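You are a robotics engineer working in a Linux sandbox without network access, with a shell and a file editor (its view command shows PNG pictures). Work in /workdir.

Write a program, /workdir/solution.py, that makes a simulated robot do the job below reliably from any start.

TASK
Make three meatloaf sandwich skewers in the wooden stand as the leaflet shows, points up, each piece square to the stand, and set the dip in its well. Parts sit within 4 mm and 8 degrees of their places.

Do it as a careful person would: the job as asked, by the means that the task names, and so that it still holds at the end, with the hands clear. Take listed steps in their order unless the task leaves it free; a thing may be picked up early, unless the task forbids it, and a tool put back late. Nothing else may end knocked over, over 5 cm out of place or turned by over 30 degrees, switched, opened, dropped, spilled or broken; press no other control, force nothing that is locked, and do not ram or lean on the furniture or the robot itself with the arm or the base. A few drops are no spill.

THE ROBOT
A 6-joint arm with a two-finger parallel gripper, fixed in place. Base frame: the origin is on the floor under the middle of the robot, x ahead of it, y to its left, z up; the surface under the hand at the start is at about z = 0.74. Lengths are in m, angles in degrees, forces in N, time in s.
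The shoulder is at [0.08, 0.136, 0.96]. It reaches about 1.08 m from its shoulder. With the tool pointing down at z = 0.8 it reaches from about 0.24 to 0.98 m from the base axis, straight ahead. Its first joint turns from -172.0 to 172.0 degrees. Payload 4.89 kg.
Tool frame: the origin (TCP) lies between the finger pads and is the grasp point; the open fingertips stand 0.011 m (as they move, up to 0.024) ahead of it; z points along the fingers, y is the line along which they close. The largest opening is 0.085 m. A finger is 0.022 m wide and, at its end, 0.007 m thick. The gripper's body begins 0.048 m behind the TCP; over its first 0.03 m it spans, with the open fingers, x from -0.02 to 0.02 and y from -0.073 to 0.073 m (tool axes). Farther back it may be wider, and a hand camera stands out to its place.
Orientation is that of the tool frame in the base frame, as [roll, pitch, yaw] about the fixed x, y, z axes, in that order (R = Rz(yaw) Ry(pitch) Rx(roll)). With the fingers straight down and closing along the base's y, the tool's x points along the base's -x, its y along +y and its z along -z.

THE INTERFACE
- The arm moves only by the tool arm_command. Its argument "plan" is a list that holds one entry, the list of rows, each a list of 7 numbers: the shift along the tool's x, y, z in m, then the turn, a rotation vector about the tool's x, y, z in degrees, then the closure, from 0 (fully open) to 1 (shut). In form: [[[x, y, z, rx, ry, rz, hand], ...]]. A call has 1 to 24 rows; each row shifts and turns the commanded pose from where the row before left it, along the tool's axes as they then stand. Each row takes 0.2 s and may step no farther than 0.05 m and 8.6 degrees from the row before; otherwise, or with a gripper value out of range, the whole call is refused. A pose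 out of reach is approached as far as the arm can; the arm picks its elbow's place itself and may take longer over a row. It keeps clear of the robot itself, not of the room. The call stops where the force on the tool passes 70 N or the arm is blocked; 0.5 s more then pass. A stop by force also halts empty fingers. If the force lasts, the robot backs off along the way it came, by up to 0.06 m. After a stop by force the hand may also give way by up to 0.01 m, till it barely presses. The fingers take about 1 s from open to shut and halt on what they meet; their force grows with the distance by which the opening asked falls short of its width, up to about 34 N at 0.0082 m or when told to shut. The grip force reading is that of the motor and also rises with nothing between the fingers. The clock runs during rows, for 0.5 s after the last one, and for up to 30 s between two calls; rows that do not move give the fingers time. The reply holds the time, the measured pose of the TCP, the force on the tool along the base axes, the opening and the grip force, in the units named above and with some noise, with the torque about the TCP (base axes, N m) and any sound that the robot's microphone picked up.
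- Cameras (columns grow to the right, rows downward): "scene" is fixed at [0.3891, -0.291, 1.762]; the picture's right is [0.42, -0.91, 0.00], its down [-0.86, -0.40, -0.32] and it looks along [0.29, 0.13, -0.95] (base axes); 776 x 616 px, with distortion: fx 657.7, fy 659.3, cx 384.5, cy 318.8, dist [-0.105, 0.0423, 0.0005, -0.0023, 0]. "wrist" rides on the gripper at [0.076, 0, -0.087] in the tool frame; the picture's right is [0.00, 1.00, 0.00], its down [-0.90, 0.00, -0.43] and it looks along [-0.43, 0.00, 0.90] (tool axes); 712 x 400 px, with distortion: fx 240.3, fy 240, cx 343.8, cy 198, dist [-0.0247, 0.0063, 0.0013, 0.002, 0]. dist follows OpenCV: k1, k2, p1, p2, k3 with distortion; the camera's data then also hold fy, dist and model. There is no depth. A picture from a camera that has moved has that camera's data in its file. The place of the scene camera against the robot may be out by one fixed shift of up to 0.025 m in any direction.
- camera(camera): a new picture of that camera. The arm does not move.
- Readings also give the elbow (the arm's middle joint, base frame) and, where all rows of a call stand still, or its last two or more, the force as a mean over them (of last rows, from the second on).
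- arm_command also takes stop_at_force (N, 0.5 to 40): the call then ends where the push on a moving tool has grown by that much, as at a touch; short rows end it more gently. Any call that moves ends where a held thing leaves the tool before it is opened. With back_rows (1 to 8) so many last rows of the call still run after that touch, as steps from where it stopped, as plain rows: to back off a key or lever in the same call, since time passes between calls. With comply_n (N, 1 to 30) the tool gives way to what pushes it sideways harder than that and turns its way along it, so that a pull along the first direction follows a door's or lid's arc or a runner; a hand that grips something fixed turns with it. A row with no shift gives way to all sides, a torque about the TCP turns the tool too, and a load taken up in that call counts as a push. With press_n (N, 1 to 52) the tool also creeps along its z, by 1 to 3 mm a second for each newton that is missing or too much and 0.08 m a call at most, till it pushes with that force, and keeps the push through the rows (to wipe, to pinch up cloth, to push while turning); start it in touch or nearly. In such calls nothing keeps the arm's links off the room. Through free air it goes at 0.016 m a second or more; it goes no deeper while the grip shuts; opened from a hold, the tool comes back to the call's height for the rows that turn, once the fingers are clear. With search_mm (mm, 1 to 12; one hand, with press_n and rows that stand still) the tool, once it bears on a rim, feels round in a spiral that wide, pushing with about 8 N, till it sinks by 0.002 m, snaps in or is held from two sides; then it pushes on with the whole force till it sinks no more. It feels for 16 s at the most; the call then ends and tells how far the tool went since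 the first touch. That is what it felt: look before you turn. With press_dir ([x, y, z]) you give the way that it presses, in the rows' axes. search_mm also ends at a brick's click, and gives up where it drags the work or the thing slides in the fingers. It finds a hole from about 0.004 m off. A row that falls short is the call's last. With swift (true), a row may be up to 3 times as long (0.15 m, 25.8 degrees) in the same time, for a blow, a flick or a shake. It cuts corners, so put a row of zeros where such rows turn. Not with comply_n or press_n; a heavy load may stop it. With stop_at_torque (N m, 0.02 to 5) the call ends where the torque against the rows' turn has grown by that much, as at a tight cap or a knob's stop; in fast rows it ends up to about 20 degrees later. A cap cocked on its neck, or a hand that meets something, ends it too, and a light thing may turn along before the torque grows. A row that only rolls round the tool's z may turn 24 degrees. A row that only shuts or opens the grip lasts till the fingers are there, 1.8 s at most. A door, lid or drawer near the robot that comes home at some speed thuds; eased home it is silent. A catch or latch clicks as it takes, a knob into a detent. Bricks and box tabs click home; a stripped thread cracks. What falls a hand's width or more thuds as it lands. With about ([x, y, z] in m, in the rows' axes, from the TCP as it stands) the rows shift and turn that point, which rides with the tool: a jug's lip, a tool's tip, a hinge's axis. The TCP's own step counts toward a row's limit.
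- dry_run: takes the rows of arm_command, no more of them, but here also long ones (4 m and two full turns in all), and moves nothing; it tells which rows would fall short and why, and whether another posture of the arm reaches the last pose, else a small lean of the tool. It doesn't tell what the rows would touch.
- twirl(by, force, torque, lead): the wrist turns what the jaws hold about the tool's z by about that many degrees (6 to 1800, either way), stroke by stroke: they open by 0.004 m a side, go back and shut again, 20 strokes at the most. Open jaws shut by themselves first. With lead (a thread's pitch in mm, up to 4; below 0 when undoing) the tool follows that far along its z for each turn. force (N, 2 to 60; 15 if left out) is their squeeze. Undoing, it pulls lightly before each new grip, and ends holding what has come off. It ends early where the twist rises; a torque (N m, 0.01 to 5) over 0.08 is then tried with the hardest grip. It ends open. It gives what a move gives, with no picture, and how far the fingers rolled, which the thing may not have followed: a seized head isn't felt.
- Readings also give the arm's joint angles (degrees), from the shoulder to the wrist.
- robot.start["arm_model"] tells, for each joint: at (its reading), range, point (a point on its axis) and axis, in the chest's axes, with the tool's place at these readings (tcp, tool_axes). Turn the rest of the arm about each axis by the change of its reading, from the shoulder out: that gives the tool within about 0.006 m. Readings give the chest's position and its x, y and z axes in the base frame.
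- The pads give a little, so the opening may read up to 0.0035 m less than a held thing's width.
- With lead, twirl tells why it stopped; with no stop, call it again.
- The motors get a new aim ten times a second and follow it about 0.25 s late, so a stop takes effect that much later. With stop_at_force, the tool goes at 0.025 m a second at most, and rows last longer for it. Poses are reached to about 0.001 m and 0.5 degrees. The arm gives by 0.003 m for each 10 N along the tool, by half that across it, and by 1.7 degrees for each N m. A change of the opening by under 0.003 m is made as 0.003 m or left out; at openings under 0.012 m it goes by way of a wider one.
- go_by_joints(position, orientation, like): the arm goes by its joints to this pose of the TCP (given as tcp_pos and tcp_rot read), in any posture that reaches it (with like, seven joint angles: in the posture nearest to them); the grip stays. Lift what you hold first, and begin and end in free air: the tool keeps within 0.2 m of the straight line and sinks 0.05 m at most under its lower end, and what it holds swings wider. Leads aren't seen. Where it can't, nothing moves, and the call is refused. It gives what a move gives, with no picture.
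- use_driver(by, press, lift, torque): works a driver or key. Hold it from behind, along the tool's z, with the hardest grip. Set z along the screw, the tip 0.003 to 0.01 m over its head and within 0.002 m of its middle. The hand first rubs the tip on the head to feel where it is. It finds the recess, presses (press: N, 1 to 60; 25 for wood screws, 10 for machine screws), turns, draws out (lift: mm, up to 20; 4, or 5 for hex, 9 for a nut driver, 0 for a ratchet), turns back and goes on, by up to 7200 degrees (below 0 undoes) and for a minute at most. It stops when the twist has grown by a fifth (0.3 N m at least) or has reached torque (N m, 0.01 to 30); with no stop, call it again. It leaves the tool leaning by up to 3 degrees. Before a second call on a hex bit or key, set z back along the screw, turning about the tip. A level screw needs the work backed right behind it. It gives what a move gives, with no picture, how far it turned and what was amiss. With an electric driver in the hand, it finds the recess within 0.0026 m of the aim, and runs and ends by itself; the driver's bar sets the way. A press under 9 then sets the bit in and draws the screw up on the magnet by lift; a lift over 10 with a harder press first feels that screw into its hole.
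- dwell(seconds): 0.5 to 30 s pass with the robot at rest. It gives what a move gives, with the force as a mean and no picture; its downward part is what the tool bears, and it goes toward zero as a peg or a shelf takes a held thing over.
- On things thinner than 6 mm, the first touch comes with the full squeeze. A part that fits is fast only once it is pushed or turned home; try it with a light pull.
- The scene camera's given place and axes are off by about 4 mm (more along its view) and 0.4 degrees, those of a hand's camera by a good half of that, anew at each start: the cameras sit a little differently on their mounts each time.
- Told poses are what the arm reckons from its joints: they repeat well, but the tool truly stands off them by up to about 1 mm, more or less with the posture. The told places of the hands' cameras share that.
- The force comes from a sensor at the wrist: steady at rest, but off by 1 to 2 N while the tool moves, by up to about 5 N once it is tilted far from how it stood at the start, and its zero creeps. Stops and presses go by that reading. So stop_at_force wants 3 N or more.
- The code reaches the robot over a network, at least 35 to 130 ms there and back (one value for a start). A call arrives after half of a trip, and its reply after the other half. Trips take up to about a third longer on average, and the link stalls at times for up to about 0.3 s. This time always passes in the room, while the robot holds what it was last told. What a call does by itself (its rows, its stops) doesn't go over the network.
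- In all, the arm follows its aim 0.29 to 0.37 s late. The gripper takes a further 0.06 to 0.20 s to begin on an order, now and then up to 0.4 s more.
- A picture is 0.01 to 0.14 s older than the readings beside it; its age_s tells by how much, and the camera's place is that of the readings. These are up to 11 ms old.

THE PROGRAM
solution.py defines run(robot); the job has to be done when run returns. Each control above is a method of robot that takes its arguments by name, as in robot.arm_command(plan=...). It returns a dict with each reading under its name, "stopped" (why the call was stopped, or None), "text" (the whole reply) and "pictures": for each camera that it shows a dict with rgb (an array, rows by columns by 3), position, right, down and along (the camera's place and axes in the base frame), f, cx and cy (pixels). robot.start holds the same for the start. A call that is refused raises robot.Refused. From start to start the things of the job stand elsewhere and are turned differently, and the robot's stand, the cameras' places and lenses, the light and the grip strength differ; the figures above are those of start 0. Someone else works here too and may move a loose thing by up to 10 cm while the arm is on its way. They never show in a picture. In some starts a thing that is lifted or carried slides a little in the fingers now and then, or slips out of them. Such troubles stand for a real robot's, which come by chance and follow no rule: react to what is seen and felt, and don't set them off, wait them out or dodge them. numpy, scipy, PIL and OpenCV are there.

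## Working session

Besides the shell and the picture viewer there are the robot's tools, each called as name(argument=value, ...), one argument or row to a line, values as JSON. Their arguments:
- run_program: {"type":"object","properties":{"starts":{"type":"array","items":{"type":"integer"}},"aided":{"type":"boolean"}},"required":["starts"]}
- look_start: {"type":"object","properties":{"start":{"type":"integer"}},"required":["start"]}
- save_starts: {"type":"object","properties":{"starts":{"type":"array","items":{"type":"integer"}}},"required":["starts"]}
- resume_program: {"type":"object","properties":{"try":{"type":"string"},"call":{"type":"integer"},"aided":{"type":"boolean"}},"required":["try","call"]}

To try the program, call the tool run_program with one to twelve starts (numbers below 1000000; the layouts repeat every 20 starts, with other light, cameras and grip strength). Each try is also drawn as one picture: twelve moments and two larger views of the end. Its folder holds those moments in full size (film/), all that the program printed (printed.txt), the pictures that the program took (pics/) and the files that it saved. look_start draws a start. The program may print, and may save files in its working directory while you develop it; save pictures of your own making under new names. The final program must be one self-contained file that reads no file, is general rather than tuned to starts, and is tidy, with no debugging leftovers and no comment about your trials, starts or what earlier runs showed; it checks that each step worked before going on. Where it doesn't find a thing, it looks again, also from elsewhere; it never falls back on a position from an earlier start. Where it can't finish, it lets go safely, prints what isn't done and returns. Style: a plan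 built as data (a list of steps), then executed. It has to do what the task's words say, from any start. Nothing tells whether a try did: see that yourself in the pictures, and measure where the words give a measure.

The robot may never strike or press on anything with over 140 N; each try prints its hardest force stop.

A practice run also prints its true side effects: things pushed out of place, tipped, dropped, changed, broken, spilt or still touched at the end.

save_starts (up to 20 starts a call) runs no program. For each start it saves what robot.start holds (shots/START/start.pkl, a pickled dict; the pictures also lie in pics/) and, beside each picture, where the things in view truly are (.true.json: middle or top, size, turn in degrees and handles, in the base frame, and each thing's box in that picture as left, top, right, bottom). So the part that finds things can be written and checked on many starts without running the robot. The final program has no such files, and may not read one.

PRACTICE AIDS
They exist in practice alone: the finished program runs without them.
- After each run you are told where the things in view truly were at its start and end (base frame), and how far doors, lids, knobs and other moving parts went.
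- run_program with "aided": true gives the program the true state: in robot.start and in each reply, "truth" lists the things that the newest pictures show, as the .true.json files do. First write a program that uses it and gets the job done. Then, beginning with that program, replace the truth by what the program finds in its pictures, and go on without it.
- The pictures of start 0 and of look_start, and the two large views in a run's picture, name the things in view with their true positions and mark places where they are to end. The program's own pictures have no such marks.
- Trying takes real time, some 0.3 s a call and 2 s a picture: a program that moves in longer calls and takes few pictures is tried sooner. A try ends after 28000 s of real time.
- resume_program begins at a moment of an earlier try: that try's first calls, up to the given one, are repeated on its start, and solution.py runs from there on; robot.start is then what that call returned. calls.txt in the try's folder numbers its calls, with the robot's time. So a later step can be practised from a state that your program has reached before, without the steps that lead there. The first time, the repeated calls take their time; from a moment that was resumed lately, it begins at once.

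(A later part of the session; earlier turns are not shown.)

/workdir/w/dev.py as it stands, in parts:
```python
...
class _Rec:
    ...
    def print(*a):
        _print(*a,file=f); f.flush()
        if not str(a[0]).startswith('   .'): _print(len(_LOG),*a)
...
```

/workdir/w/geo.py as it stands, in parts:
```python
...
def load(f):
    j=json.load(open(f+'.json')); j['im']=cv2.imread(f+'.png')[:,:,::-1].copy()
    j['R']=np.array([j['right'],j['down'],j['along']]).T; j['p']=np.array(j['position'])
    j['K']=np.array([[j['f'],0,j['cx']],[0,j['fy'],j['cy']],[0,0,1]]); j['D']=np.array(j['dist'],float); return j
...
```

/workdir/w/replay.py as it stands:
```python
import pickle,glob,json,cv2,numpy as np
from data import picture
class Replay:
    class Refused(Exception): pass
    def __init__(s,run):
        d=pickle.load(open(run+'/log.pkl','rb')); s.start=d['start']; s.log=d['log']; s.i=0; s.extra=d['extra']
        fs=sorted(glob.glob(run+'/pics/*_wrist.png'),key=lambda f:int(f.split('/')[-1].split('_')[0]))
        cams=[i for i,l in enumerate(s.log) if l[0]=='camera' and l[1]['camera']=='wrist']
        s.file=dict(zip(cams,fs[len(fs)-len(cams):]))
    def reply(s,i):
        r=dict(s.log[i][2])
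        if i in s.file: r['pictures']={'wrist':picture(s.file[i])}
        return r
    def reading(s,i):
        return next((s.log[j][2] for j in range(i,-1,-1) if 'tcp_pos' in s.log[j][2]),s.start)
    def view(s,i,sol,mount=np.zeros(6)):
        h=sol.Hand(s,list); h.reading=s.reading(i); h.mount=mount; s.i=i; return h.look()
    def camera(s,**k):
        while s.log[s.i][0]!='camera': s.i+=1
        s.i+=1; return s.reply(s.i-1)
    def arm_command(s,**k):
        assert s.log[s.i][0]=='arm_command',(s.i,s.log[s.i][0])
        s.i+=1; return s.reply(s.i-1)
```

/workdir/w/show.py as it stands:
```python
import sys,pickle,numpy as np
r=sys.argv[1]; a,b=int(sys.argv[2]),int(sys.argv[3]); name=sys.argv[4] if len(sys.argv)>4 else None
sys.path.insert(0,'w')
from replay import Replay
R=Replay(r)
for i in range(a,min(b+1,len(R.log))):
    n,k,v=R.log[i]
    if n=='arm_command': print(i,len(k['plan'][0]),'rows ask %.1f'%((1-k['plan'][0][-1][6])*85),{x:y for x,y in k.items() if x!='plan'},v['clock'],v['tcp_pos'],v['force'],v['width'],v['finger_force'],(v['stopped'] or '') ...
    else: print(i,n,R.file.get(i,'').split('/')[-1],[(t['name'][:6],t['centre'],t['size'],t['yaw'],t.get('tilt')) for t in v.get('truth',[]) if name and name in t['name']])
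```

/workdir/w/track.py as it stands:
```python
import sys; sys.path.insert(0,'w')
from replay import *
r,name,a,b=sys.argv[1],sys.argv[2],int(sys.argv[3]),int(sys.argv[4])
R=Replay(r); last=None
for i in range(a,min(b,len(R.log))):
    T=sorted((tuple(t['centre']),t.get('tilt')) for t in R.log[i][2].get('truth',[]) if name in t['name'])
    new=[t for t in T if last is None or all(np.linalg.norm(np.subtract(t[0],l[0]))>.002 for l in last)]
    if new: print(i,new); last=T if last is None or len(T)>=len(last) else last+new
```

run_program(
  starts=[60,65,67,68,63,71],
  aided=true,
)

```text
start 60: the program ran to its end; ended at 1285 s after 942 calls; force stops 0; side effects: none; picture: runs/030_start60/film.png
truly, at the start (base frame, m): dip pot middle [0.753, -0.241, 0.771], turned 58.0 degrees; toast square middle [0.554, -0.021, 0.759], turned 154.0 degrees; toast square middle [0.564, 0.123, 0.759], turned 98.0 degrees; steel skewer middle [0.76, -0.031, 0.804], turned -90.0 degrees; meatloaf square middle [0.567, -0.383, 0.76], turned 43.0 degrees; tomato slice middle [0.501, -0.298, 0.757], turned -113.0 degrees; toast square middle [0.778, 0.036, 0.759], turned -39.0 degrees; toast square middle [0.68, 0.237, 0.759], turned -94.0 degrees; steel skewer middle [0.76, -0.076, 0.804], turned -90.0 degrees; meatloaf square middle [0.564, -0.106, 0.76], turned 68.0 degrees; cheese square middle [0.778, -0.449, 0.757], turned -13.0 degrees; toast square middle [0.648, 0.132, 0.759], turned 5.0 degrees; toast square middle [0.775, 0.201, 0.759], turned -30.0 degrees; steel skewer middle [0.76, -0.121, 0.804], turned -90.0 degrees; meatloaf square middle [0.668, -0.494, 0.748], turned 48.0 degrees; cucumber slice middle [0.707, -0.318, 0.757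], turned -122.0 degrees
truly, at the end (base frame, m): dip pot middle [0.661, -0.202, 0.775], turned -28.0 degrees; toast square middle [0.66, -0.127, 0.783], turned 91.0 degrees; toast square middle [0.661, -0.054, 0.783], turned 179.0 degrees; steel skewer middle [0.659, 0.021, 0.811], turned -75.0 degrees; meatloaf square middle [0.66, -0.126, 0.798], turned 90.0 degrees; tomato slice middle [0.66, 0.022, 0.811], turned 108.0 degrees; toast square middle [0.66, -0.054, 0.823], turned -90.0 degrees; toast square middle [0.741, -0.065, 0.774], turned -180.0 degrees; steel skewer middle [0.66, -0.054, 0.808], turned -91.0 degrees; meatloaf square middle [0.66, 0.021, 0.798], turned 90.0 degrees; cheese square middle [0.66, -0.055, 0.811], turned -90.0 degrees; toast square middle [0.659, 0.02, 0.783], turned 90.0 degrees; toast square middle [0.66, -0.126, 0.823], turned 0.0 degrees; steel skewer middle [0.66, -0.127, 0.808], turned -91.0 degrees; meatloaf square middle [0.659, -0.055, 0.798], turned 0.0 degrees; skewer stand middle [0.66, -0.093, 0.764], turned -90.0 degrees
239 STAGED perp 19 toast L0 P1 [81 39 -2] tilt 52
360 STAGED gap meatloaf L1 P0 [-8 -4 19] tilt 26
550 STAGED perp 22 tomato L2 P0 [-63 118  -7] tilt 146
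763 STAGED gap toast L3 P1 [-1 68 43] tilt 47
763 STAGED gap toast L3 P1 [81 39 -2] tilt 52
807 thread toast on skewer 2 as layer 4: the toast has shifted in the fingers
942 done

start 65: the program ran to its end; ended at 1337 s after 1010 calls; force stops 0; side effects: none; picture: runs/030_start65/film.png
truly, at the start (base frame, m): dip pot middle [0.476, -0.105, 0.771], turned 97.0 degrees; toast square middle [0.508, 0.305, 0.756], turned -18.0 degrees; toast square middle [0.576, 0.288, 0.759], turned 178.0 degrees; steel skewer middle [0.71, 0.019, 0.804], turned -90.0 degrees; meatloaf square middle [0.461, -0.213, 0.76], turned 110.0 degrees; tomato slice middle [0.482, -0.29, 0.757], turned 118.0 degrees; toast square middle [0.602, 0.208, 0.759], turned -97.0 degrees; toast square middle [0.715, 0.07, 0.759], turned 20.0 degrees; steel skewer middle [0.71, -0.026, 0.804], turned -90.0 degrees; meatloaf square middle [0.588, -0.285, 0.76], turned -170.0 degrees; cheese square middle [0.486, -0.395, 0.757], turned -137.0 degrees; toast square middle [0.702, 0.167, 0.759], turned -162.0 degrees; toast square middle [0.652, 0.284, 0.759], turned 159.0 degrees; steel skewer middle [0.71, -0.071, 0.804], turned -90.0 degrees; meatloaf square middle [0.704, -0.227, 0.76], turned -72.0 degrees; cucumber slice middle [0.489, -0.476, 0.745], turned -130.0 degrees
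truly, at the end (base frame, m): dip pot middle [0.607, -0.159, 0.775], turned 15.0 degrees; toast square middle [0.609, 0.061, 0.823], turned -91.0 degrees; toast square middle [0.609, 0.06, 0.783], turned 89.0 degrees; steel skewer middle [0.609, 0.06, 0.808], turned -91.0 degrees; meatloaf square middle [0.608, -0.083, 0.798], turned 90.0 degrees; tomato slice middle [0.608, 0.062, 0.811], turned 44.0 degrees; toast square middle [0.607, -0.01, 0.783], turned 89.0 degrees; toast square middle [0.609, -0.084, 0.823], turned -90.0 degrees; steel skewer middle [0.608, -0.011, 0.808], turned -100.0 degrees; meatloaf square middle [0.61, 0.06, 0.798], turned -91.0 degrees; cheese square middle [0.608, -0.011, 0.811], turned -91.0 degrees; toast square middle [0.608, -0.085, 0.783], turned -92.0 degrees; toast square middle [0.608, -0.011, 0.823], turned 89.0 degrees; steel skewer middle [0.608, -0.084, 0.808], turned -89.0 degrees; meatloaf square middle [0.607, -0.009, 0.798], turned -2.0 degrees; cucumber slice middle [0.607, -0.083, 0.811], turned 35.0 degrees
239 STAGED perp 38 toast L0 P1 [-35  40   8] tilt 0
309 thread toast on skewer 3 as layer 1: the toast is not where it was
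455 STAGED gap meatloaf L1 P2 [ 7 -4 20] tilt 35
493 thread meatloaf on skewer 3 as layer 2: the meatloaf has shifted in the fingers
673 STAGED perp 11 cucumber L2 P2 [-79 -38 -18] tilt 0
712 thread cucumber on skewer 3 as layer 3: the cucumber slipped out of the fingers
883 STAGED perp 40 toast L3 P2 [ 72 -39  -5] tilt 148
1010 done

start 67: the program ran to its end; ended at 1168 s after 899 calls; force stops 0; side effects: none; picture: runs/030_start67/film.png
truly, at the start (base frame, m): dip pot middle [0.595, -0.354, 0.771], turned -91.0 degrees; toast square middle [0.601, 0.069, 0.759], turned 66.0 degrees; toast square middle [0.618, 0.256, 0.759], turned 75.0 degrees; steel skewer middle [0.81, 0.018, 0.804], turned -90.0 degrees; meatloaf square middle [0.826, -0.156, 0.76], turned 48.0 degrees; tomato slice middle [0.618, -0.165, 0.757], turned 91.0 degrees; toast square middle [0.633, 0.143, 0.759], turned -16.0 degrees; toast square middle [0.841, 0.286, 0.759], turned 69.0 degrees; steel skewer middle [0.81, -0.027, 0.804], turned -90.0 degrees; meatloaf square middle [0.586, -0.099, 0.76], turned -15.0 degrees; cheese square middle [0.674, -0.267, 0.757], turned -19.0 degrees; toast square middle [0.761, 0.203, 0.759], turned -164.0 degrees; toast square middle [0.821, 0.098, 0.759], turned -165.0 degrees; steel skewer middle [0.81, -0.072, 0.804], turned -90.0 degrees; meatloaf square middle [0.823, -0.314, 0.76], turned -15.0 degrees; cucumber slice middle [0.725, -0.455, 0.745], turned 94.0 degrees
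truly, at the end (base frame, m): dip pot middle [0.71, -0.159, 0.775], turned -18.0 degrees; toast square middle [0.71, -0.011, 0.823], turned -90.0 degrees; toast square middle [0.709, -0.012, 0.783], turned 1.0 degrees; steel skewer middle [0.71, 0.06, 0.808], turned -104.0 degrees; meatloaf square middle [0.709, -0.083, 0.798], turned 0.0 degrees; tomato slice middle [0.71, 0.061, 0.811], turned 174.0 degrees; toast square middle [0.709, 0.061, 0.783], turned -88.0 degrees; toast square middle [0.71, 0.061, 0.823], turned 0.0 degrees; steel skewer middle [0.71, -0.011, 0.808], turned -89.0 degrees; meatloaf square middle [0.71, 0.059, 0.798], turned -90.0 degrees; cheese square middle [0.71, -0.011, 0.811], turned -90.0 degrees; toast square middle [0.71, -0.083, 0.783], turned -90.0 degrees; toast square middle [0.709, -0.083, 0.823], turned 180.0 degrees; steel skewer middle [0.71, -0.083, 0.808], turned -90.0 degrees; meatloaf square middle [0.71, -0.012, 0.798], turned -90.0 degrees; cucumber slice middle [0.709, -0.084, 0.811], turned 80.0 degrees
200 STAGED gap toast L0 P0 [ 1 -7  8] tilt 0
360 STAGED gap meatloaf L1 P0 [ 6 68 21] tilt 38
647 STAGED perp 58 cucumber L2 P2 [ 59 -33  -5] tilt 37
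769 STAGED perp 59 toast L3 P1 [-61  40  -4] tilt 35
899 done

start 68: the program ran to its end; ended at 1495 s after 977 calls; force stops 0; side effects: sk under1 broken; picture: runs/030_start68/film.png
truly, at the start (base frame, m): dip pot middle [0.522, -0.228, 0.771], turned -84.0 degrees; toast square middle [0.764, 0.112, 0.755], turned -25.0 degrees; toast square middle [0.507, 0.095, 0.759], turned -88.0 degrees; steel skewer middle [0.71, -0.131, 0.804], turned -90.0 degrees; meatloaf square middle [0.593, -0.434, 0.76], turned -17.0 degrees; tomato slice middle [0.708, -0.428, 0.757], turned -146.0 degrees; toast square middle [0.505, -0.037, 0.759], turned 94.0 degrees; toast square middle [0.6, 0.062, 0.759], turned 26.0 degrees; steel skewer middle [0.71, -0.176, 0.804], turned -90.0 degrees; meatloaf square middle [0.474, -0.296, 0.76], turned 64.0 degrees; cheese square middle [0.701, -0.651, 0.745], turned 153.0 degrees; toast square middle [0.652, -0.012, 0.759], turned 177.0 degrees; toast square middle [0.689, -0.086, 0.759], turned 87.0 degrees; steel skewer middle [0.71, -0.221, 0.804], turned -90.0 degrees; meatloaf square middle [0.532, -0.573, 0.755], turned -30.0 degrees; cucumber slice middle [0.704, -0.51, 0.757], turned -91.0 degrees
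truly, at the end (base frame, m): dip pot middle [0.522, -0.228, 0.771], turned -84.0 degrees; toast square middle [0.61, -0.238, 0.783], turned -89.0 degrees; toast square middle [0.611, -0.092, 0.783], turned 0.0 degrees; steel skewer middle [0.61, -0.094, 0.808], turned -90.0 degrees; meatloaf square middle [0.611, -0.093, 0.798], turned -180.0 degrees; tomato slice middle [0.61, -0.093, 0.811], turned -61.0 degrees; toast square middle [0.61, -0.163, 0.783], turned 0.0 degrees; toast square middle [0.6, 0.062, 0.759], turned 26.0 degrees; steel skewer middle [0.61, -0.164, 0.808], turned -88.0 degrees; meatloaf square middle [0.61, -0.164, 0.798], turned 0.0 degrees; cheese square middle [0.61, -0.164, 0.811], turned -180.0 degrees; toast square middle [0.652, -0.012, 0.759], turned 177.0 degrees; toast square middle [0.689, -0.086, 0.759], turned 87.0 degrees; steel skewer middle [0.609, -0.238, 0.808], turned -90.0 degrees; meatloaf square middle [0.611, -0.238, 0.798], turned -91.0 degrees; cucumber slice middle [0.619, -0.198, 0.797], turned 177.0 degrees
237 STAGED gap toast L0 P1 [-2 65  8] tilt 0
374 STAGED gap meatloaf L1 P0 [ 3 -4 20] tilt 28
593 thread cheese on skewer 2 as layer 3: the cheese is not where it was
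665 STAGED gap cucumber L2 P2 [ 9  7 22] tilt 90
846 thread cucumber on skewer 3 as layer 3: the fingers cannot get at the cucumber
872 thread cucumber on skewer 3 as layer 3: the fingers cannot get at the cucumber
898 thread cucumber on skewer 3 as layer 3: the fingers cannot get at the cucumber
924 thread cucumber on skewer 3 as layer 3: the fingers cannot get at the cucumber
950 thread cucumber on skewer 3 as layer 3: the fingers cannot get at the cucumber
976 thread cucumber on skewer 3 as layer 3: the fingers cannot get at the cucumber
977 NOT DONE thread cucumber on skewer 3 as layer 3

start 63: the program ran to its end; ended at 1783 s after 1265 calls; force stops 0; side effects: none; picture: runs/030_start63/film.png
truly, at the start (base frame, m): dip pot middle [0.462, -0.287, 0.771], turned -169.0 degrees; toast square middle [0.511, -0.01, 0.759], turned 78.0 degrees; toast square middle [0.501, 0.199, 0.758], turned 33.0 degrees; steel skewer middle [0.71, -0.081, 0.804], turned -90.0 degrees; meatloaf square middle [0.454, -0.376, 0.76], turned 43.0 degrees; tomato slice middle [0.527, -0.406, 0.757], turned -75.0 degrees; toast square middle [0.695, -0.005, 0.759], turned 165.0 degrees; toast square middle [0.597, 0.114, 0.759], turned -127.0 degrees; steel skewer middle [0.71, -0.126, 0.804], turned -90.0 degrees; meatloaf square middle [0.722, -0.498, 0.76], turned -44.0 degrees; cheese square middle [0.499, -0.52, 0.753], turned -141.0 degrees; toast square middle [0.715, 0.194, 0.759], turned 164.0 degrees; toast square middle [0.76, 0.103, 0.756], turned -83.0 degrees; steel skewer middle [0.71, -0.171, 0.804], turned -90.0 degrees; meatloaf square middle [0.498, -0.183, 0.76], turned 27.0 degrees; cucumber slice middle [0.59, -0.564, 0.745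], turned -140.0 degrees
truly, at the end (base frame, m): dip pot middle [0.462, -0.287, 0.771], turned -169.0 degrees; toast square middle [0.61, -0.115, 0.783], turned 0.0 degrees; toast square middle [0.61, -0.115, 0.823], turned 90.0 degrees; steel skewer middle [0.609, -0.042, 0.808], turned -89.0 degrees; meatloaf square middle [0.609, -0.114, 0.798], turned -90.0 degrees; tomato slice middle [0.61, -0.042, 0.811], turned 18.0 degrees; toast square middle [0.61, -0.187, 0.783], turned 90.0 degrees; toast square middle [0.601, -0.075, 0.799], turned 180.0 degrees; steel skewer middle [0.611, -0.116, 0.808], turned -96.0 degrees; meatloaf square middle [0.61, -0.187, 0.798], turned -90.0 degrees; cheese square middle [0.609, -0.115, 0.811], turned -90.0 degrees; toast square middle [0.61, -0.043, 0.823], turned 89.0 degrees; toast square middle [0.609, -0.041, 0.783], turned 89.0 degrees; steel skewer middle [0.61, -0.188, 0.808], turned -91.0 degrees; meatloaf square middle [0.61, -0.041, 0.798], turned 88.0 degrees; cucumber slice middle [0.61, -0.187, 0.811], turned -59.0 degrees
219 STAGED gap toast L0 P0 [ 8 -5  7] tilt 0
378 thread toast on skewer 3 as layer 1: the toast slipped out of the fingers
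471 thread meatloaf on skewer 1 as layer 2: the meatloaf is not where it was
537 STAGED gap meatloaf L1 P1 [-95  59 -16] tilt 180
700    staging trouble: the cheese slipped out of the fingers
931 STAGED gap toast L3 P2 [-9 81 23] tilt 90
965 thread toast on skewer 3 as layer 4: the toast is not where it was
1050 thread toast on skewer 3 as layer 4: the toast is not where it was
1115 thread toast on skewer 3 as layer 4: the toast is not where it was
1159 thread toast on skewer 3 as layer 4: the toast is not where it was
1203 thread toast on skewer 3 as layer 4: the toast is not where it was
1247 thread toast on skewer 3 as layer 4: the toast is not where it was
1265 NOT DONE thread toast on skewer 3 as layer 4

start 71: the program ran to its end; ended at 1891 s after 1268 calls; force stops 0; side effects: none; picture: runs/030_start71/film.png
truly, at the start (base frame, m): dip pot middle [0.542, -0.268, 0.771], turned -130.0 degrees; toast square middle [0.818, -0.115, 0.759], turned -84.0 degrees; toast square middle [0.705, 0.039, 0.759], turned -13.0 degrees; steel skewer middle [0.81, -0.181, 0.804], turned -90.0 degrees; meatloaf square middle [0.602, -0.442, 0.76], turned 81.0 degrees; tomato slice middle [0.737, -0.64, 0.745], turned -117.0 degrees; toast square middle [0.742, -0.065, 0.759], turned -102.0 degrees; toast square middle [0.776, 0.084, 0.759], turned -100.0 degrees; steel skewer middle [0.81, -0.226, 0.804], turned -90.0 degrees; meatloaf square middle [0.623, -0.27, 0.76], turned -172.0 degrees; cheese square middle [0.827, -0.628, 0.752], turned -160.0 degrees; toast square middle [0.806, -0.037, 0.759], turned -92.0 degrees; toast square middle [0.858, 0.028, 0.756], turned 175.0 degrees; steel skewer middle [0.81, -0.271, 0.804], turned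 -90.0 degrees; meatloaf square middle [0.702, -0.526, 0.76], turned -100.0 degrees; cucumber slice middle [0.628, -0.603, 0.757], turned 141.0 degrees
truly, at the end (base frame, m): dip pot middle [0.542, -0.268, 0.771], turned -130.0 degrees; toast square middle [0.71, -0.143, 0.823], turned -90.0 degrees; toast square middle [0.711, -0.285, 0.797], turned -88.0 degrees; steel skewer middle [0.71, -0.142, 0.808], turned -105.0 degrees; meatloaf square middle [0.71, -0.215, 0.798], turned 0.0 degrees; tomato slice middle [0.71, -0.142, 0.811], turned -32.0 degrees; toast square middle [0.71, -0.215, 0.823], turned -90.0 degrees; toast square middle [0.708, -0.216, 0.783], turned 73.0 degrees; steel skewer middle [0.71, -0.215, 0.808], turned -90.0 degrees; meatloaf square middle [0.71, -0.141, 0.798], turned -77.0 degrees; cheese square middle [0.71, -0.214, 0.811], turned -180.0 degrees; toast square middle [0.71, -0.142, 0.783], turned -179.0 degrees; toast square middle [0.71, -0.286, 0.783], turned 89.0 degrees; steel skewer middle [0.71, -0.286, 0.808], turned -91.0 degrees; meatloaf square middle [0.602, -0.157, 0.76], turned -93.0 degrees; cucumber slice middle [0.607, -0.228, 0.757], turned 151.0 degrees
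236 STAGED perp 37 toast L0 P1 [35 39  8] tilt 0
417 STAGED gap meatloaf L1 P1 [20 60 22] tilt 18
557 thread tomato on skewer 1 as layer 3: the tomato slipped out of the fingers
703 STAGED perp 49 cheese L2 P1 [62 39 -6] tilt 34
742 thread cheese on skewer 2 as layer 3: the cheese has shifted in the fingers
771 thread cheese on skewer 2 as layer 3: the cheese slipped out of the fingers
904 STAGED gap toast L3 P0 [ 1  3 24] tilt 90
1036 thread toast on skewer 1 as layer 4: the toast has shifted in the fingers
1268 NOT DONE thread toast on skewer 3 as layer 4
```

```bash
cd /workdir && awk '/STAGED gap toast L3/,0' runs/030_start60/full.txt | cut -c1-150 | grep -v "release\|fit_stand\|upright\|grip\|sunk" | head -40; python3 w/track.py runs/030_start60 toast 690 945 | cut -c1-200 | awk 'NR%2==0' | head -40
```

```text
STAGED gap toast L3 P1 [-1 68 43] tilt 47
STAGED gap toast L3 P1 [81 39 -2] tilt 52
   . 780 look_everywhere 3 []
   . 780 STEP thread toast on skewer 2 as layer 4 1037.6
   . 787 shaft [ 1.2 -0.4] [-0.8594 -1.547 ] [0.4702 0.3924 0.2317] [0.472  0.4105 0.2392]
   . 797 take toast [ 0.6593 -0.0304  0.8235] yaw 0.1 tilt 46.4 heading -89.9 lean 12.0 open 58.0 merit 2.5
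   . 807 load toast [-1.3188  0.     13.6838] None 4.6
thread toast on skewer 2 as layer 4: the toast has shifted in the fingers
   . 807 lay_as toast [0.6544 0.1056 0.7587] -89.99999999999999 0.0
   . 811 stopped stopped in row 6: the force on the tool changed by as much a [1.0, -0.1, 0.5] [0.6538 0.1037 0.7951] 0.0454 4.0
   . 813 STEP thread toast on skewer 2 as layer 4 1095.5
   . 820 shaft [-1.2  1.2] [-1.3751  2.0626] [0.0275 0.0093 0.4425] [0.2834 0.0329 0.4447]
   . 830 stand moved [-0.306  11.1372  0.    ] 0.23256904052737415
   . 836 shaft [0.8 0.4] [-0.3438 -2.0626] [0.4586 0.4363 0.4746] [0.4626 0.4367 0.4789]
   . 840 take toast [0.654  0.0975 0.766 ] yaw 1.0 tilt 0.0 heading -89.0 lean 0.0 open 58.0 merit 5.6
   . 844 lies_as_known (array([-0.1875, -0.3125,  0.    ]), array([0.4424]))
   . 849 load toast [ 0.4159  0.     11.2219] [-0.375   0.0625 -0.0007] 3.4
   . 851 load toast [ 0.0409  0.0625 11.2213] [ 0.5    -0.1875  0.0009] 2.9
   . 857 load toast [ 0.5409 -0.125  11.2222] [-0.6875  0.0625 -0.0012] 3.2
   . 861 load toast [-0.1466 -0.0625 11.221 ] [ 0.3125 -0.125   0.0005] 3.2
   . 870 fit_stacked toast [ 0.6    -0.1125 -0.15  ] 0.9375 0.64 [252.4209 197.2109 115.6245] 0.02
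   . 870 STEP thread toast on skewer 3 as layer 4 1176.8
   . 876 shaft [1.2 0.8] [-0.8594 -1.8908] [0.3729 0.5264 0.4447] [0.3761 0.5278 0.4475]
   . 880 take toast [0.6535 0.1375 0.766 ] yaw 1.5 tilt 0.0 heading 1.5 lean 0.0 open 58.0 merit 6.0
   . 884 lies_as_known (array([ 0.0625, -0.0313,  0.    ]), array([0.5754]))
   . 889 load toast [ 0.6471 -0.     12.5252] [-0.1875  0.6875 -0.001 ] 2.5
   . 891 load toast [ 0.4596  0.6875 12.5242] [ 0.0625 -0.0938  0.0003] 2.5
   . 897 load toast [ 0.5221  0.5937 12.5246] [-0.     -0.1875  0.    ] 2.7
   . 901 load toast [ 0.5221  0.4062 12.5246] [-0.1875 -0.0625 -0.001 ] 2.4
   . 910 fit_stacked toast [-0.225 -0.075 -0.3  ] -0.46875 0.71 [208.1875 155.9292  89.5327] 0.0
   . 910 STEP set the dip in its well 1233.0
   . 914 take dip [ 0.7528 -0.2403  0.7896] yaw 0.0 tilt 0.0 heading -3.0 lean 0.0 open 56.6 merit 6.0
   . 918 rim 0.62
   . 918 lies_as_known (array([-0.25  ,  1.0625,  0.    ]), True)
   . 923 rim 0.56
   . 923 load dip [0.3735 0.     8.4104] [ 0.125   0.625  -0.0002] 3.0
   . 925 rim 0.55
   . 925 load dip [0.4985 0.625  8.4101] [-0.9687 -0.5313  0.0017] 3.3
   . 928 rim 0.54
   . 928 load dip [-0.4702  0.0937  8.4118] [ 1.25   -0.875  -0.0022] 2.9
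719 [((0.775, 0.202, 0.79), 0)]
722 [((0.754, 0.007, 0.803), 0)]
724 [((0.663, 0.008, 0.884), 0)]
727 [((0.663, 0.008, 0.863), 0)]
730 [((0.661, 0.008, 0.828), 0)]
752 [((0.779, 0.037, 0.791), 0)]
755 [((0.66, -0.028, 0.901), 55)]
805 [((0.659, -0.006, 0.868), 75), ((0.659, 0.02, 0.783), 0), ((0.659, 0.028, 0.859), 15), ((0.66, -0.127, 0.783), 0), ((0.661, -0.054, 0.783), 0)]
808 [((0.655, 0.103, 0.89), 29), ((0.655, 0.133, 0.908), 32)]
810 [((0.654, 0.103, 0.769), 26), ((0.654, 0.133, 0.788), 32)]
849 [((0.653, 0.137, 0.759), 0), ((0.654, 0.098, 0.79), 0)]
852 [((0.564, 0.085, 0.803), 0)]
854 [((0.565, -0.057, 0.884), 0)]
857 [((0.66, -0.056, 0.871), 0)]
859 [((0.66, -0.056, 0.855), 0)]
862 [((0.66, -0.054, 0.823), 0)]
891 [((0.652, 0.138, 0.803), 0)]
893 [((0.566, -0.129, 0.802), 0)]
895 [((0.66, -0.127, 0.883), 0)]
898 [((0.66, -0.128, 0.862), 0)]
901 [((0.66, -0.126, 0.827), 0)]
```

```bash
cd /workdir && awk '/STAGED gap meatloaf/,/STEP thread meatloaf on skewer 2/' runs/030_start68/full.txt | cut -c1-150 | grep -v "release\|fit_stand\|upright\|sunk\|shaft" | head -30; grep -n "upended\|upright" runs/030_start68/full.txt | head -6; echo; awk '/STAGED gap toast L3/,0' runs/030_start63/full.txt | cut -c1-150 | grep -v "release\|fit_stand\|sunk\|shaft" | head -24; echo;  awk '/STAGED gap toast L3/,/skewer 2 as layer 4/' runs/030_start71/full.txt | cut -c1-150 | grep -v "release\|fit_stand\|sunk\|shaft" | head -24; cat runs/030_start68/printed.txt | tail -3; ls runs/030_start68
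```

```text
STAGED gap meatloaf L1 P0 [ 3 -4 20] tilt 28
   . 391 look_everywhere 10 []
   . 391 STEP thread meatloaf on skewer 1 as layer 2 483.5
   . 402 take meatloaf [ 0.6136 -0.2049  0.8017] yaw 0.1 tilt 26.4 heading 90.1 lean 20.0 open 57.0 merit 3.2
   . 406 lies_as_known (array([-0.0938,  0.2812,  0.    ]), array([0.405]))
   . 410 grip meatloaf 42.3 0.0435 5.6 [0.3, 0.4, -0.2]
   . 412 load meatloaf [ 2.5575  0.     12.6204] [-0.0587 -0.0625  0.0216] 5.8
   . 412 lay_as meatloaf [ 0.5054 -0.1446  0.7591] 89.99999999999999 0.0
   . 424 take meatloaf [ 0.5064 -0.1452  0.7671] yaw -0.5 tilt 0.0 heading -0.5 lean 0.0 open 57.0 merit 6.0
   . 428 lies_as_known (array([0.125 , 0.3125, 0.    ]), array([0.6499]))
   . 432 grip meatloaf 42.3 0.0435 6.7 [-0.1, -0.1, 0.7]
   . 433 load meatloaf [-0.3922  0.     10.7431] [-0.1875 -0.375  -0.0003] 6.7
   . 435 load meatloaf [-0.5797 -0.375  10.7428] [-0.125   0.4062 -0.0002] 6.7
   . 440 load meatloaf [-0.7047  0.0312 10.7426] [0.5625 0.25   0.001 ] 5.4
   . 444 load meatloaf [-0.1422  0.2813 10.7436] [ 0.125  -0.0313  0.0002] 6.1
   . 453 fit_stacked meatloaf [ 4.575  -0.075  -0.0375] -0.9375 0.57 [136.0254  97.7715  76.1895] 0.01
   . 453 STEP thread meatloaf on skewer 2 as layer 2 586.3
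235:   . 815 upright 0.76 [24.9894  6.0439  8.    ]
236:   . 815 upright 0.67 [ 13.0337 -41.4324  61.7937]
237:   . 815 upright 0.66 [  15.1789 -101.9735    8.    ]
238:   . 826 upended [ 8.9868  7.5158 22.375 ] 87 0.42
239:   . 836 upended [ -8.2384 -33.2978  47.7891] 61 0.19
240:   . 846 upended [   9.1936 -110.359    18.25  ] 63 0.2

STAGED gap toast L3 P2 [-9 81 23] tilt 90
   . 948 look_everywhere 2 []
   . 948 STEP thread toast on skewer 3 as layer 4 1222.4
thread toast on skewer 3 as layer 4: the toast is not where it was
   . 982 look_everywhere 1 ['toast']
   . 1003 look_everywhere 3 ['toast']
   . 1023 look_everywhere 5 []
   . 1023 STEP thread toast on skewer 3 as layer 4 1326.0
   . 1050 upended [ -2.2596 -21.3959  60.1875] 61 0.18
thread toast on skewer 3 as layer 4: the toast is not where it was
   . 1067 look_everywhere 1 ['toast']
   . 1088 look_everywhere 3 []
   . 1088 STEP thread toast on skewer 3 as layer 4 1454.1
   . 1115 upended [94.0041  6.0096 -1.875 ] 87 0.07
thread toast on skewer 3 as layer 4: the toast is not where it was
   . 1132 look_everywhere 2 []
   . 1132 STEP thread toast on skewer 3 as layer 4 1528.2
   . 1159 upended [ 9.0579 -7.2721 50.5625] 90 0.17
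thread toast on skewer 3 as layer 4: the toast is not where it was
   . 1176 look_everywhere 2 []
   . 1176 STEP thread toast on skewer 3 as layer 4 1612.9
   . 1203 upended [ -1.4763 -18.6068  61.125 ] 77 0.18
thread toast on skewer 3 as layer 4: the toast is not where it was
   . 1220 look_everywhere 2 []

STAGED gap toast L3 P0 [ 1  3 24] tilt 90
   . 921 look_everywhere 3 ['toast']
   . 942 look_everywhere 3 ['toast']
   . 961 look_everywhere 3 ['toast']
   . 966 fit_stacked toast [-3.1219 -4.125  -0.7125] -29.90625 0.42 [158.7212  47.6084  27.5962] 0.74
   . 972 fit_stacked toast [3.8062 2.55   0.0187] 0.65625 0.41 [143.3369  44.1318  26.5078] 0.72
   . 972 STEP thread toast on skewer 1 as layer 4 1382.4
   . 995 upright 0.83 [  13.8577 -102.5193    8.    ]
   . 995 upright 0.68 [-18.  78.  32.]
   . 995 upright 0.65 [-19.9924   5.5278   8.    ]
   . 995 upright 0.63 [-16.955  -35.6015  71.625 ]
   . 995 upright 0.63 [ 26.2213 159.4638   8.    ]
   . 995 upright 0.6 [22.  4. 32.]
   . 1006 upended [   0.1566 -112.3128   20.5469] 62 0.17
   . 1016 upended [-1.6599 86.5867 43.1094] 30 0.2
   . 1026 upended [ 0.8642  3.5144 22.2422] 90 0.52
   . 1026 take toast [ 0.7097 -0.2577  0.7973] yaw 174.0 tilt 90.0 heading 84.0 lean 90.0 open 58.0 merit -7.8
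   . 1034 grip toast 43.3 0.0454 5.6 [-0.9, 0.5, 0.4]
   . 1036 load toast [-0.9257  0.     14.3268] None 5.6
thread toast on skewer 1 as layer 4: the toast has shifted in the fingers
   . 1036 lay_as toast [ 0.6036 -0.1948  0.7723] -89.99999999999999 45.000649028355326
   . 1044 STEP thread toast on skewer 1 as layer 4 1563.0
   . 1055 take toast [ 0.8173 -0.1144  0.7655] yaw 5.5 tilt 0.0 heading -84.5 lean 0.0 open 58.0 merit 5.7
   . 1059 lies_as_known (array([0.375 , 0.1875, 0.    ]), array([0.6214]))
950 thread cucumber on skewer 3 as layer 3: the fingers cannot get at the cucumber
976 thread cucumber on skewer 3 as layer 3: the fingers cannot get at the cucumber
977 NOT DONE thread cucumber on skewer 3 as layer 3
calls.txt
film
film.png
full.txt
log.pkl
pics
printed.txt
solution.py
```

```bash
cd /workdir && python3 - <<'E'
import pickle,glob,re,numpy as np
for r in sorted(glob.glob('runs/02[3-9]_*')+glob.glob('runs/030_*')):
    try: L=pickle.load(open(r+'/log.pkl','rb'))['log']
    except Exception: continue
    by={}
    for i,(n,k,v) in enumerate(L):
        if n=='arm_command':
            ask=round((1-k['plan'][0][-1][6])*85,1)
            if 41<ask<45.5 and v['finger_force']>0.3: by.setdefault(ask,[]).append((v['finger_force'],i))
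    s=' '.join('%.1f:%.1f/%.1f@%d'%(a,np.median([f for f,_ in by[a]]),*max(by[a])) for a in sorted(by) if max(by[a])[0]>5.5)
    print(r[5:],s)
E
```

```text
023_start51 42.5:17.5/17.8@757 44.9:4.5/8.6@512
024_start62 42.3:4.2/6.5@406 42.5:17.1/17.5@692 43.3:3.6/6.1@659
024_start63 42.5:18.8/19.3@850
024_start64 
024_start65 42.0:5.2/6.0@536 42.3:4.7/6.0@371 42.5:17.6/18.3@676 43.3:4.6/5.9@617
024_start66 42.3:4.7/5.8@397 42.5:16.6/16.9@794 43.3:4.5/5.6@275 44.9:5.2/5.6@555
024_start67 42.5:17.7/18.0@768
024_start68 42.0:6.5/7.0@571 42.3:4.7/6.4@365 42.5:18.6/19.3@849 43.3:4.7/6.5@704 44.9:5.1/5.6@534
024_start69 42.3:5.8/6.3@344 42.5:17.3/17.8@691
024_start70 42.5:18.1/18.5@754
024_start71 42.3:5.2/5.6@353 42.5:18.6/18.9@787 44.9:5.8/6.4@606
024_start72 42.0:5.5/5.8@529 42.3:5.1/7.4@404 42.5:20.1/20.7@681 43.3:4.1/6.8@640
024_start73 42.5:18.0/18.3@714 43.3:4.4/5.6@198 44.9:5.4/5.7@527
025_start74 42.3:4.8/5.9@378 42.5:18.1/18.9@784
025_start75 
025_start76 42.3:4.9/5.8@347 42.5:16.4/16.7@689 43.3:4.7/6.2@201
025_start77 42.3:4.5/5.8@317 42.5:19.9/20.2@698 43.3:4.5/5.6@192
025_start78 42.5:17.8/18.2@741
025_start79 42.5:19.9/21.0@686
025_start80 
025_start81 42.5:17.6/17.9@803
025_start83 42.3:4.8/5.8@332 42.5:16.5/17.3@700 44.9:5.1/5.7@496
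025_start86 42.5:18.0/18.4@711
025_start88 42.3:4.8/24.8@343 42.5:17.5/18.0@725 44.9:5.3/5.9@508
025_start91 42.5:19.2/19.5@722
026_start70 42.5:18.9/19.6@705
026_start71 42.3:5.1/5.7@315 42.5:19.1/19.5@737 44.9:5.4/6.3@526
026_start74 42.3:3.8/5.8@346 42.5:19.1/19.3@695
026_start81 42.5:17.8/18.3@687
028_start60 
028_start65 42.3:5.2/7.5@897
028_start67 42.3:4.6/5.7@868
028_start69 42.3:5.6/6.2@506 43.3:4.1/5.6@261 44.9:4.4/6.8@755
029_start60 
029_start65 42.3:5.2/6.7@448 43.3:3.8/6.1@728 44.9:6.6/6.9@569
029_start67 
029_start68 42.3:5.0/8.4@506 42.5:18.5/19.1@1583 43.3:4.7/6.8@1395
030_start60 
030_start63 
030_start65 42.3:5.5/7.0@382 42.5:17.0/17.2@994 44.9:6.8/7.1@626
030_start67 42.5:17.4/17.8@887
030_start68 42.3:5.8/7.8@517 44.9:5.5/5.8@615
030_start71 42.3:4.8/5.7@516 43.3:4.5/6.0@1162 44.1:1.1/16.6@551 44.9:3.7/6.5@687
```

```bash
cd /workdir && python3 w/show.py runs/030_start68 504 524 | grep -v camera | cut -c1-190; echo; python3 w/show.py runs/029_start68 488 509 | grep -v camera | cut -c1-190; python3 - <<'E'
import pickle
L=pickle.load(open('runs/030_start68/log.pkl','rb'))['log']
for i in (403,508):
  for n,k,v in L[i:i+8]:
    if 'truth' in v and n=='camera':
        print([ {a:b for a,b in t.items() if a not in('box','size')} for t in v['truth'] if 'meat' in t['name']]); break
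print([ (i,v['text'][-200:]) for i,(n,k,v) in enumerate(L) if 'sound' in v.get('text','') or 'heard' in v.get('text','')][:8])
E
```

```text
504 4 rows ask 57.0 {} 653.8 [0.5334, -0.5863, 0.8031] [-0.4, -0.2, -0.8] 0.0576 0.1  {}
506 5 rows ask 57.0 {'stop_at_force': 3.5} 655.6 [0.5332, -0.5822, 0.7878] [-0.2, 0.0, -1.1] 0.0576 0.0  {}
507 15 rows ask 57.0 {'stop_at_force': 3.5} 659.4 [0.5336, -0.578, 0.7727] [-0.2, -0.8, -0.8] 0.0576 0.0  {}
508 2 rows ask 42.3 {} 661.1 [0.5327, -0.5773, 0.7732] [0.2, -0.9, 0.3] 0.0435 6.9  {}
509 1 rows ask 42.3 {} 662.0 [0.5327, -0.5773, 0.7732] [-0.2, -1.0, 0.3] 0.0435 7.1  {}
511 4 rows ask 42.3 {} 663.7 [0.533, -0.5864, 0.8036] [-0.3, 0.1, -2.1] 0.0435 7.6  {}
513 2 rows ask 42.3 {} 665.0 [0.5329, -0.5861, 0.8294] [0.1, -0.3, -1.9] 0.0435 7.3  {}
514 11 rows ask 42.3 {} 667.9 [0.5145, -0.3848, 0.8289] [-0.1, -0.2, -1.0] 0.0435 7.4  {}
515 5 rows ask 42.3 {} 669.7 [0.5145, -0.2403, 0.829] [0.0, 0.2, -0.3] 0.0435 7.4  {}
516 3 rows ask 42.3 {} 671.1 [0.5145, -0.2404, 0.9032] [0.5, 0.4, -1.4] 0.0435 7.4  {}
517 4 rows ask 42.3 {} 672.6 [0.6076, -0.2399, 0.9025] [-0.6, -0.2, -1.2] 0.0435 7.8  {}
519 4 rows ask 42.3 {} 674.3 [0.6076, -0.2411, 0.8896] [0.0, 0.0, -0.5] 0.0435 7.3  {}
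520 9 rows ask 42.3 {'stop_at_force': 3.5} 676.8 [0.6074, -0.2409, 0.8816] [0.2, 0.2, -0.4] 0.0435 7.3  {}
521 6 rows ask 42.3 {'stop_at_force': 3.5} 678.8 [0.6072, -0.2409, 0.8718] [-0.3, 0.6, -0.1] 0.0435 7.0  {}
523 14 rows ask 42.3 {'stop_at_force': 3.5} 682.4 [0.6102, -0.2382, 0.8214] [0.2, 0.0, -0.4] 0.0435 7.6  {}
524 5 rows ask 42.3 {'stop_at_force': 3.5} 684.2 [0.6101, -0.2381, 0.8168] [-0.5, 0.3, -0.5] 0.0435 7.2  {}

489 5 rows ask 57.0 {'stop_at_force': 3.5} 655.6 [0.5049, -0.1476, 0.7934] [0.0, 0.5, -0.4] 0.0557 0.0  {}
490 15 rows ask 57.0 {'stop_at_force': 3.5} 659.4 [0.5047, -0.1475, 0.7779] [-0.2, 0.0, 0.0] 0.0557 0.1  {}
491 2 rows ask 42.3 {} 661.7 [0.5046, -0.1474, 0.7784] [-0.2, -0.1, -0.3] 0.0456 1.3 stopped in row 2: the held thing left the tool; the commanded pose is  {}
492 1 rows ask 42.3 {} 662.7 [0.5046, -0.1475, 0.7786] [-0.1, 0.4, 0.1] 0.0435 8.0  {}
494 4 rows ask 42.3 {} 664.3 [0.5044, -0.1475, 0.8095] [-0.5, 0.2, -0.8] 0.0435 7.9  {}
496 2 rows ask 42.3 {} 665.6 [0.5046, -0.1475, 0.8325] [-0.4, 0.5, -1.4] 0.0435 7.6  {}
497 13 rows ask 42.3 {} 669.0 [0.5154, -0.2388, 0.832] [0.2, 0.5, -1.1] 0.0435 8.4  {}
498 3 rows ask 42.3 {} 670.3 [0.5157, -0.2391, 0.9029] [-0.3, -0.4, -1.1] 0.0435 7.4  {}
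499 4 rows ask 42.3 {} 671.9 [0.6081, -0.2387, 0.9029] [-0.5, -0.1, -0.9] 0.0435 7.7  {}
501 4 rows ask 42.3 {} 673.6 [0.6081, -0.2388, 0.8905] [-0.4, 0.2, -0.5] 0.0435 8.1  {}
502 9 rows ask 42.3 {'stop_at_force': 3.5} 675.4 [0.6084, -0.239, 0.8873] [0.0, 0.1, 0.4] 0.0435 7.8 stopped in row 6: the force on the tool changed by as much as was aske {}
503 9 rows ask 42.3 {} 678.0 [0.6079, -0.2384, 0.9184] [0.0, 0.2, -1.3] 0.0435 8.4  {}
504 4 rows ask 42.3 {} 679.5 [0.5041, -0.3149, 0.9184] [0.4, 0.4, -0.5] 0.0435 7.8  {}
505 4 rows ask 42.3 {} 681.3 [0.5044, -0.3149, 0.8096] [-0.2, -0.1, 0.2] 0.0435 7.7  {}
506 6 rows ask 42.3 {'stop_at_force': 3.5} 683.3 [0.5044, -0.3147, 0.7921] [0.1, 0.2, 0.0] 0.0435 8.4  {}
507 13 rows ask 42.3 {'stop_at_force': 3.5} 686.6 [0.5044, -0.3144, 0.7788] [-0.1, 0.1, -0.6] 0.0435 7.8  {}
508 2 rows ask 55.0 {} 688.0 [0.5045, -0.3144, 0.7788] [-0.4, 0.1, -0.2] 0.0553 0.1  {}
509 6 rows ask 55.0 {} 689.9 [0.5041, -0.3143, 0.8388] [-0.4, 0.1, -1.4] 0.0553 0.1  {}
[{'name': 'meatloaf square', 'centre': [0.613, -0.209, 0.795], 'yaw': -90.0, 'tilt': 28, 'foot_top_z': [0.777, 0.813]}, {'name': 'meatloaf square', 'centre': [0.474, -0.296, 0.76], 'yaw': 64.0, 'tilt': 0, 'foot_top_z': [0.752, 0.768]}]
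[{'name': 'meatloaf square', 'centre': [0.611, -0.093, 0.798], 'yaw': -180.0, 'tilt': 0, 'foot_top_z': [0.79, 0.806]}, {'name': 'meatloaf square', 'centre': [0.61, -0.164, 0.798], 'yaw': 0.0, 'tilt': 0, 'foot_top_z': [0.79, 0.806]}, {'name': 'meatloaf square', 'centre': [0.532, -0.572, 0.756], 'yaw': -29.0, 'tilt': 15, 'foot_top_z': [0.74, 0.771]}]
[(230, "]\nelbow: [0.25, -0.0099, 1.34]\njoints allow a turn about the tool's z of: [90.0, -250.0]\nchest position: [0.0001, 0.0, 0.96]\nchest axes: [[1.0, 0.0, 0.0], [0.0, 1.0, 0.0], [0.0, 0.0, 1.0]]\nheard: thud")]
```

```bash
cd /workdir && cat > w/t_holds.py <<'E'
import pickle,glob,re,sys,numpy as np
rows=[]
for r in sorted(glob.glob('runs/0[12][0-9]_*')+glob.glob('runs/03*_*')):
    try: L=pickle.load(open(r+'/log.pkl','rb'))['log']; T=open(r+'/full.txt').read()
    except Exception: continue
    A=[(i,round((1-k['plan'][0][-1][6])*85,1),v) for i,(n,k,v) in enumerate(L) if n=='arm_command']
    sk=np.median([v['finger_force'] for i,a,v in A if a==0 and v['finger_force']>10] or [0])
    for m in re.finditer(r'\. (\d+) grip (\w+) ([\d.]+) ',T):
        i0,kind,ask=int(m[1])-1,m[2],float(m[3])
        j=[n for n,x in enumerate(A) if x[0]==i0]
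        if not j: continue
        j=j[0]; e=j
        while e<len(A) and A[e][1]==ask: e+=1
        b=j
        while b>0 and A[b][1]==ask: b-=1
        f=[x[2]['finger_force'] for x in A[j:e]]
        if f: rows.append((r[5:],kind,ask,A[j][2]['width']*1e3,np.median(f[:8]),len(f),sk,A[b][1],A[b][2]['width']*1e3,i0))
pickle.dump(rows,open('w/holds.pkl','wb'))
for key in sorted({(r[1],r[2]) for r in rows}):
    R=[r for r in rows if (r[1],r[2])==key]; f=np.array([r[4] for r in R])
    if len(R)>3: print(key,len(R),'force pct',np.percentile(f,[0,2,10,50,90,98,100]).round(1),'widths',dict(zip(*[x.tolist() for x in np.unique(np.round([r[3] for r in R],1),return_counts=True)])))
print([(r[0],r[1],r[2],r[4],r[6]) for r in rows if r[4]>6.3 and r[1] not in('dip','skewer') and r[0]>'020'])
E
python3 w/t_holds.py | cut -c1-900
```

```text
('cheese', 44.9) 77 force pct [0.  0.1 2.8 4.  5.9 6.8 7.7] widths {46.0: 1, 46.2: 4, 46.3: 6, 46.4: 45, 46.5: 12, 46.6: 1, 46.7: 2, 46.8: 3, 46.9: 3}
('cucumber', 42.0) 69 force pct [0.1 0.7 1.1 2.8 4.7 5.4 6.6] widths {42.1: 3, 42.3: 5, 42.4: 1, 42.7: 1, 42.8: 14, 42.9: 3, 43.0: 1, 43.2: 13, 43.3: 4, 43.5: 5, 43.6: 9, 43.7: 8, 43.9: 2}
('dip', 42.5) 56 force pct [ 0.2  2.7  4.5 17.9 20.2 20.7 20.8] widths {44.3: 3, 44.4: 4, 44.5: 4, 44.6: 2, 44.7: 5, 44.8: 19, 44.9: 18, 45.0: 1}
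('meatloaf', 42.3) 255 force pct [0.  0.3 3.2 4.4 5.7 7.  8. ] widths {43.1: 2, 43.5: 12, 43.6: 2, 43.7: 14, 43.9: 69, 44.0: 50, 44.1: 56, 44.3: 14, 44.4: 19, 44.5: 12, 44.6: 1, 44.8: 2, 44.9: 2}
('skewer', 0.0) 264 force pct [17.2 17.3 19.2 29.1 38.9 39.2 40. ] widths {0.0: 4, 3.9: 4, 4.1: 1, 4.3: 78, 4.4: 113, 4.5: 46, 4.6: 18}
('toast', 42.3) 16 force pct [0.  0.  0.1 1.4 4.1 4.8 4.8] widths {42.4: 1, 42.5: 5, 42.8: 2, 43.0: 1, 43.1: 1, 43.2: 3, 43.3: 1, 43.7: 1, 44.3: 1}
('toast', 43.3) 453 force pct [0.  0.1 2.8 3.8 4.9 5.5 6.3] widths {43.1: 3, 43.2: 5, 43.5: 3, 43.7: 1, 43.9: 4, 44.0: 1, 44.1: 2, 44.3: 11, 44.4: 68, 44.5: 51, 44.6: 26, 44.7: 36, 44.8: 82, 44.9: 125, 45.0: 4, 45.1: 7, 45.2: 9, 45.4: 14, 48.3: 1}
('tomato', 39.6) 5 force pct [1.7 1.7 1.7 2.1 2.4 2.5 2.5] widths {39.2: 1, 39.5: 1, 40.0: 3}
('tomato', 39.8) 4 force pct [1.7 1.7 1.7 2.  2.6 2.8 2.8] widths {39.2: 1, 39.7: 1, 40.3: 1, 40.9: 1}
('tomato', 40.1) 4 force pct [1.5 1.5 1.6 2.  2.3 2.3 2.3] widths {39.6: 1, 40.3: 1, 40.9: 1, 41.3: 1}
('tomato', 40.8) 4 force pct [1.5 1.5 1.5 1.7 2.1 2.2 2.2] widths {40.3: 1, 41.5: 1, 41.6: 2}
('tomato', 40.9) 4 force pct [0.3 0.3 0.3 0.4 1.8 2.3 2.4] widths {41.3: 1, 41.6: 2, 43.2: 1}
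('tomato', 41.1) 6 force pct [0.1 0.1 0.1 1.4 2.  2.2 2.3] widths {40.3: 1, 41.2: 1, 41.5: 2, 41.6: 1, 42.4: 1}
('tomato', 41.3) 4 force pct [0.6 0.7 0.9 1.9 2.3 2.3 2.3] widths {41.6: 1, 42.1: 2, 42.4: 1}
('tomato', 41.5) 5 force pct [0.1 0.2 0.5 1.4 2.4 2.5 2.5] widths {40.3: 1, 42.0: 1, 42.1: 2, 42.4: 1}
('tomato', 41.7) 5 force pct [0.1 0.2 0.5 2.  2.3 2.3 2.3] widths {42.0: 2, 42.3: 2, 42.4: 1}
('tomato', 41.8) 4 force pct [1.3 1.3 1.5 1.8 2.  2.1 2.1] widths {40.3: 1, 42.0: 1, 42.3: 1, 42.9: 1}
('tomato', 42.7) 30 force pct [0.1 0.1 0.1 1.4 2.2 2.5 2.6] widths {42.0: 1, 42.3: 1, 42.8: 3, 42.9: 4, 43.0: 6, 43.2: 10, 43.6: 2, 43.7: 1, 43.9: 2}
('tomato', 44.1) 82 force pct [0.  0.1 0.6 1.  1.3 1.8 1.9] widths {42.8: 1, 42.9: 1, 43.1: 4, 43.2: 3, 43.3: 1, 43.5: 2, 43.6: 1, 43.7: 1, 43.9: 5, 44.0: 4, 44.1: 1, 44.3: 4, 44.4: 14, 44.5: 12, 44.6: 4, 44.7: 3, 44.8: 2, 44.9: 11, 45.2: 4, 45.3: 1, 45.4: 2, 49.9: 1}
[('024_start68', 'cucumber', 42.0, np.float64(6.55), np.float64(35.9)), ('024_start72', 'meatloaf', 42.3, np.float64(6.9), np.float64(30.9)), ('028_start65', 'meatloaf', 42.3, np.float64(7.0), np.float64(27.2)), ('029_start65', 'cheese', 44.9, np.float64(6.6), np.float64(27.2)), ('029_start68', 'meatloaf', 42.3, np.float64(8.05), np.float64(35.9)), ('029_start68', 'meatloaf', 42.3, np.float64(7.85), np.float64(35.9)), ('030_start65', 'meatloaf', 42.3, np.float64(6.55), np.float64(27.1)), ('030_start65', 'cheese', 44.9, np.float64(6.95), np.float64(27.1)), ('030_start68', 'meatloaf', 42.3, np.float64(6.35), np.float64(35.8)), ('030_start68', 'meatloaf', 42.3, np.float64(7.4), np.float64(35.8))]
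```

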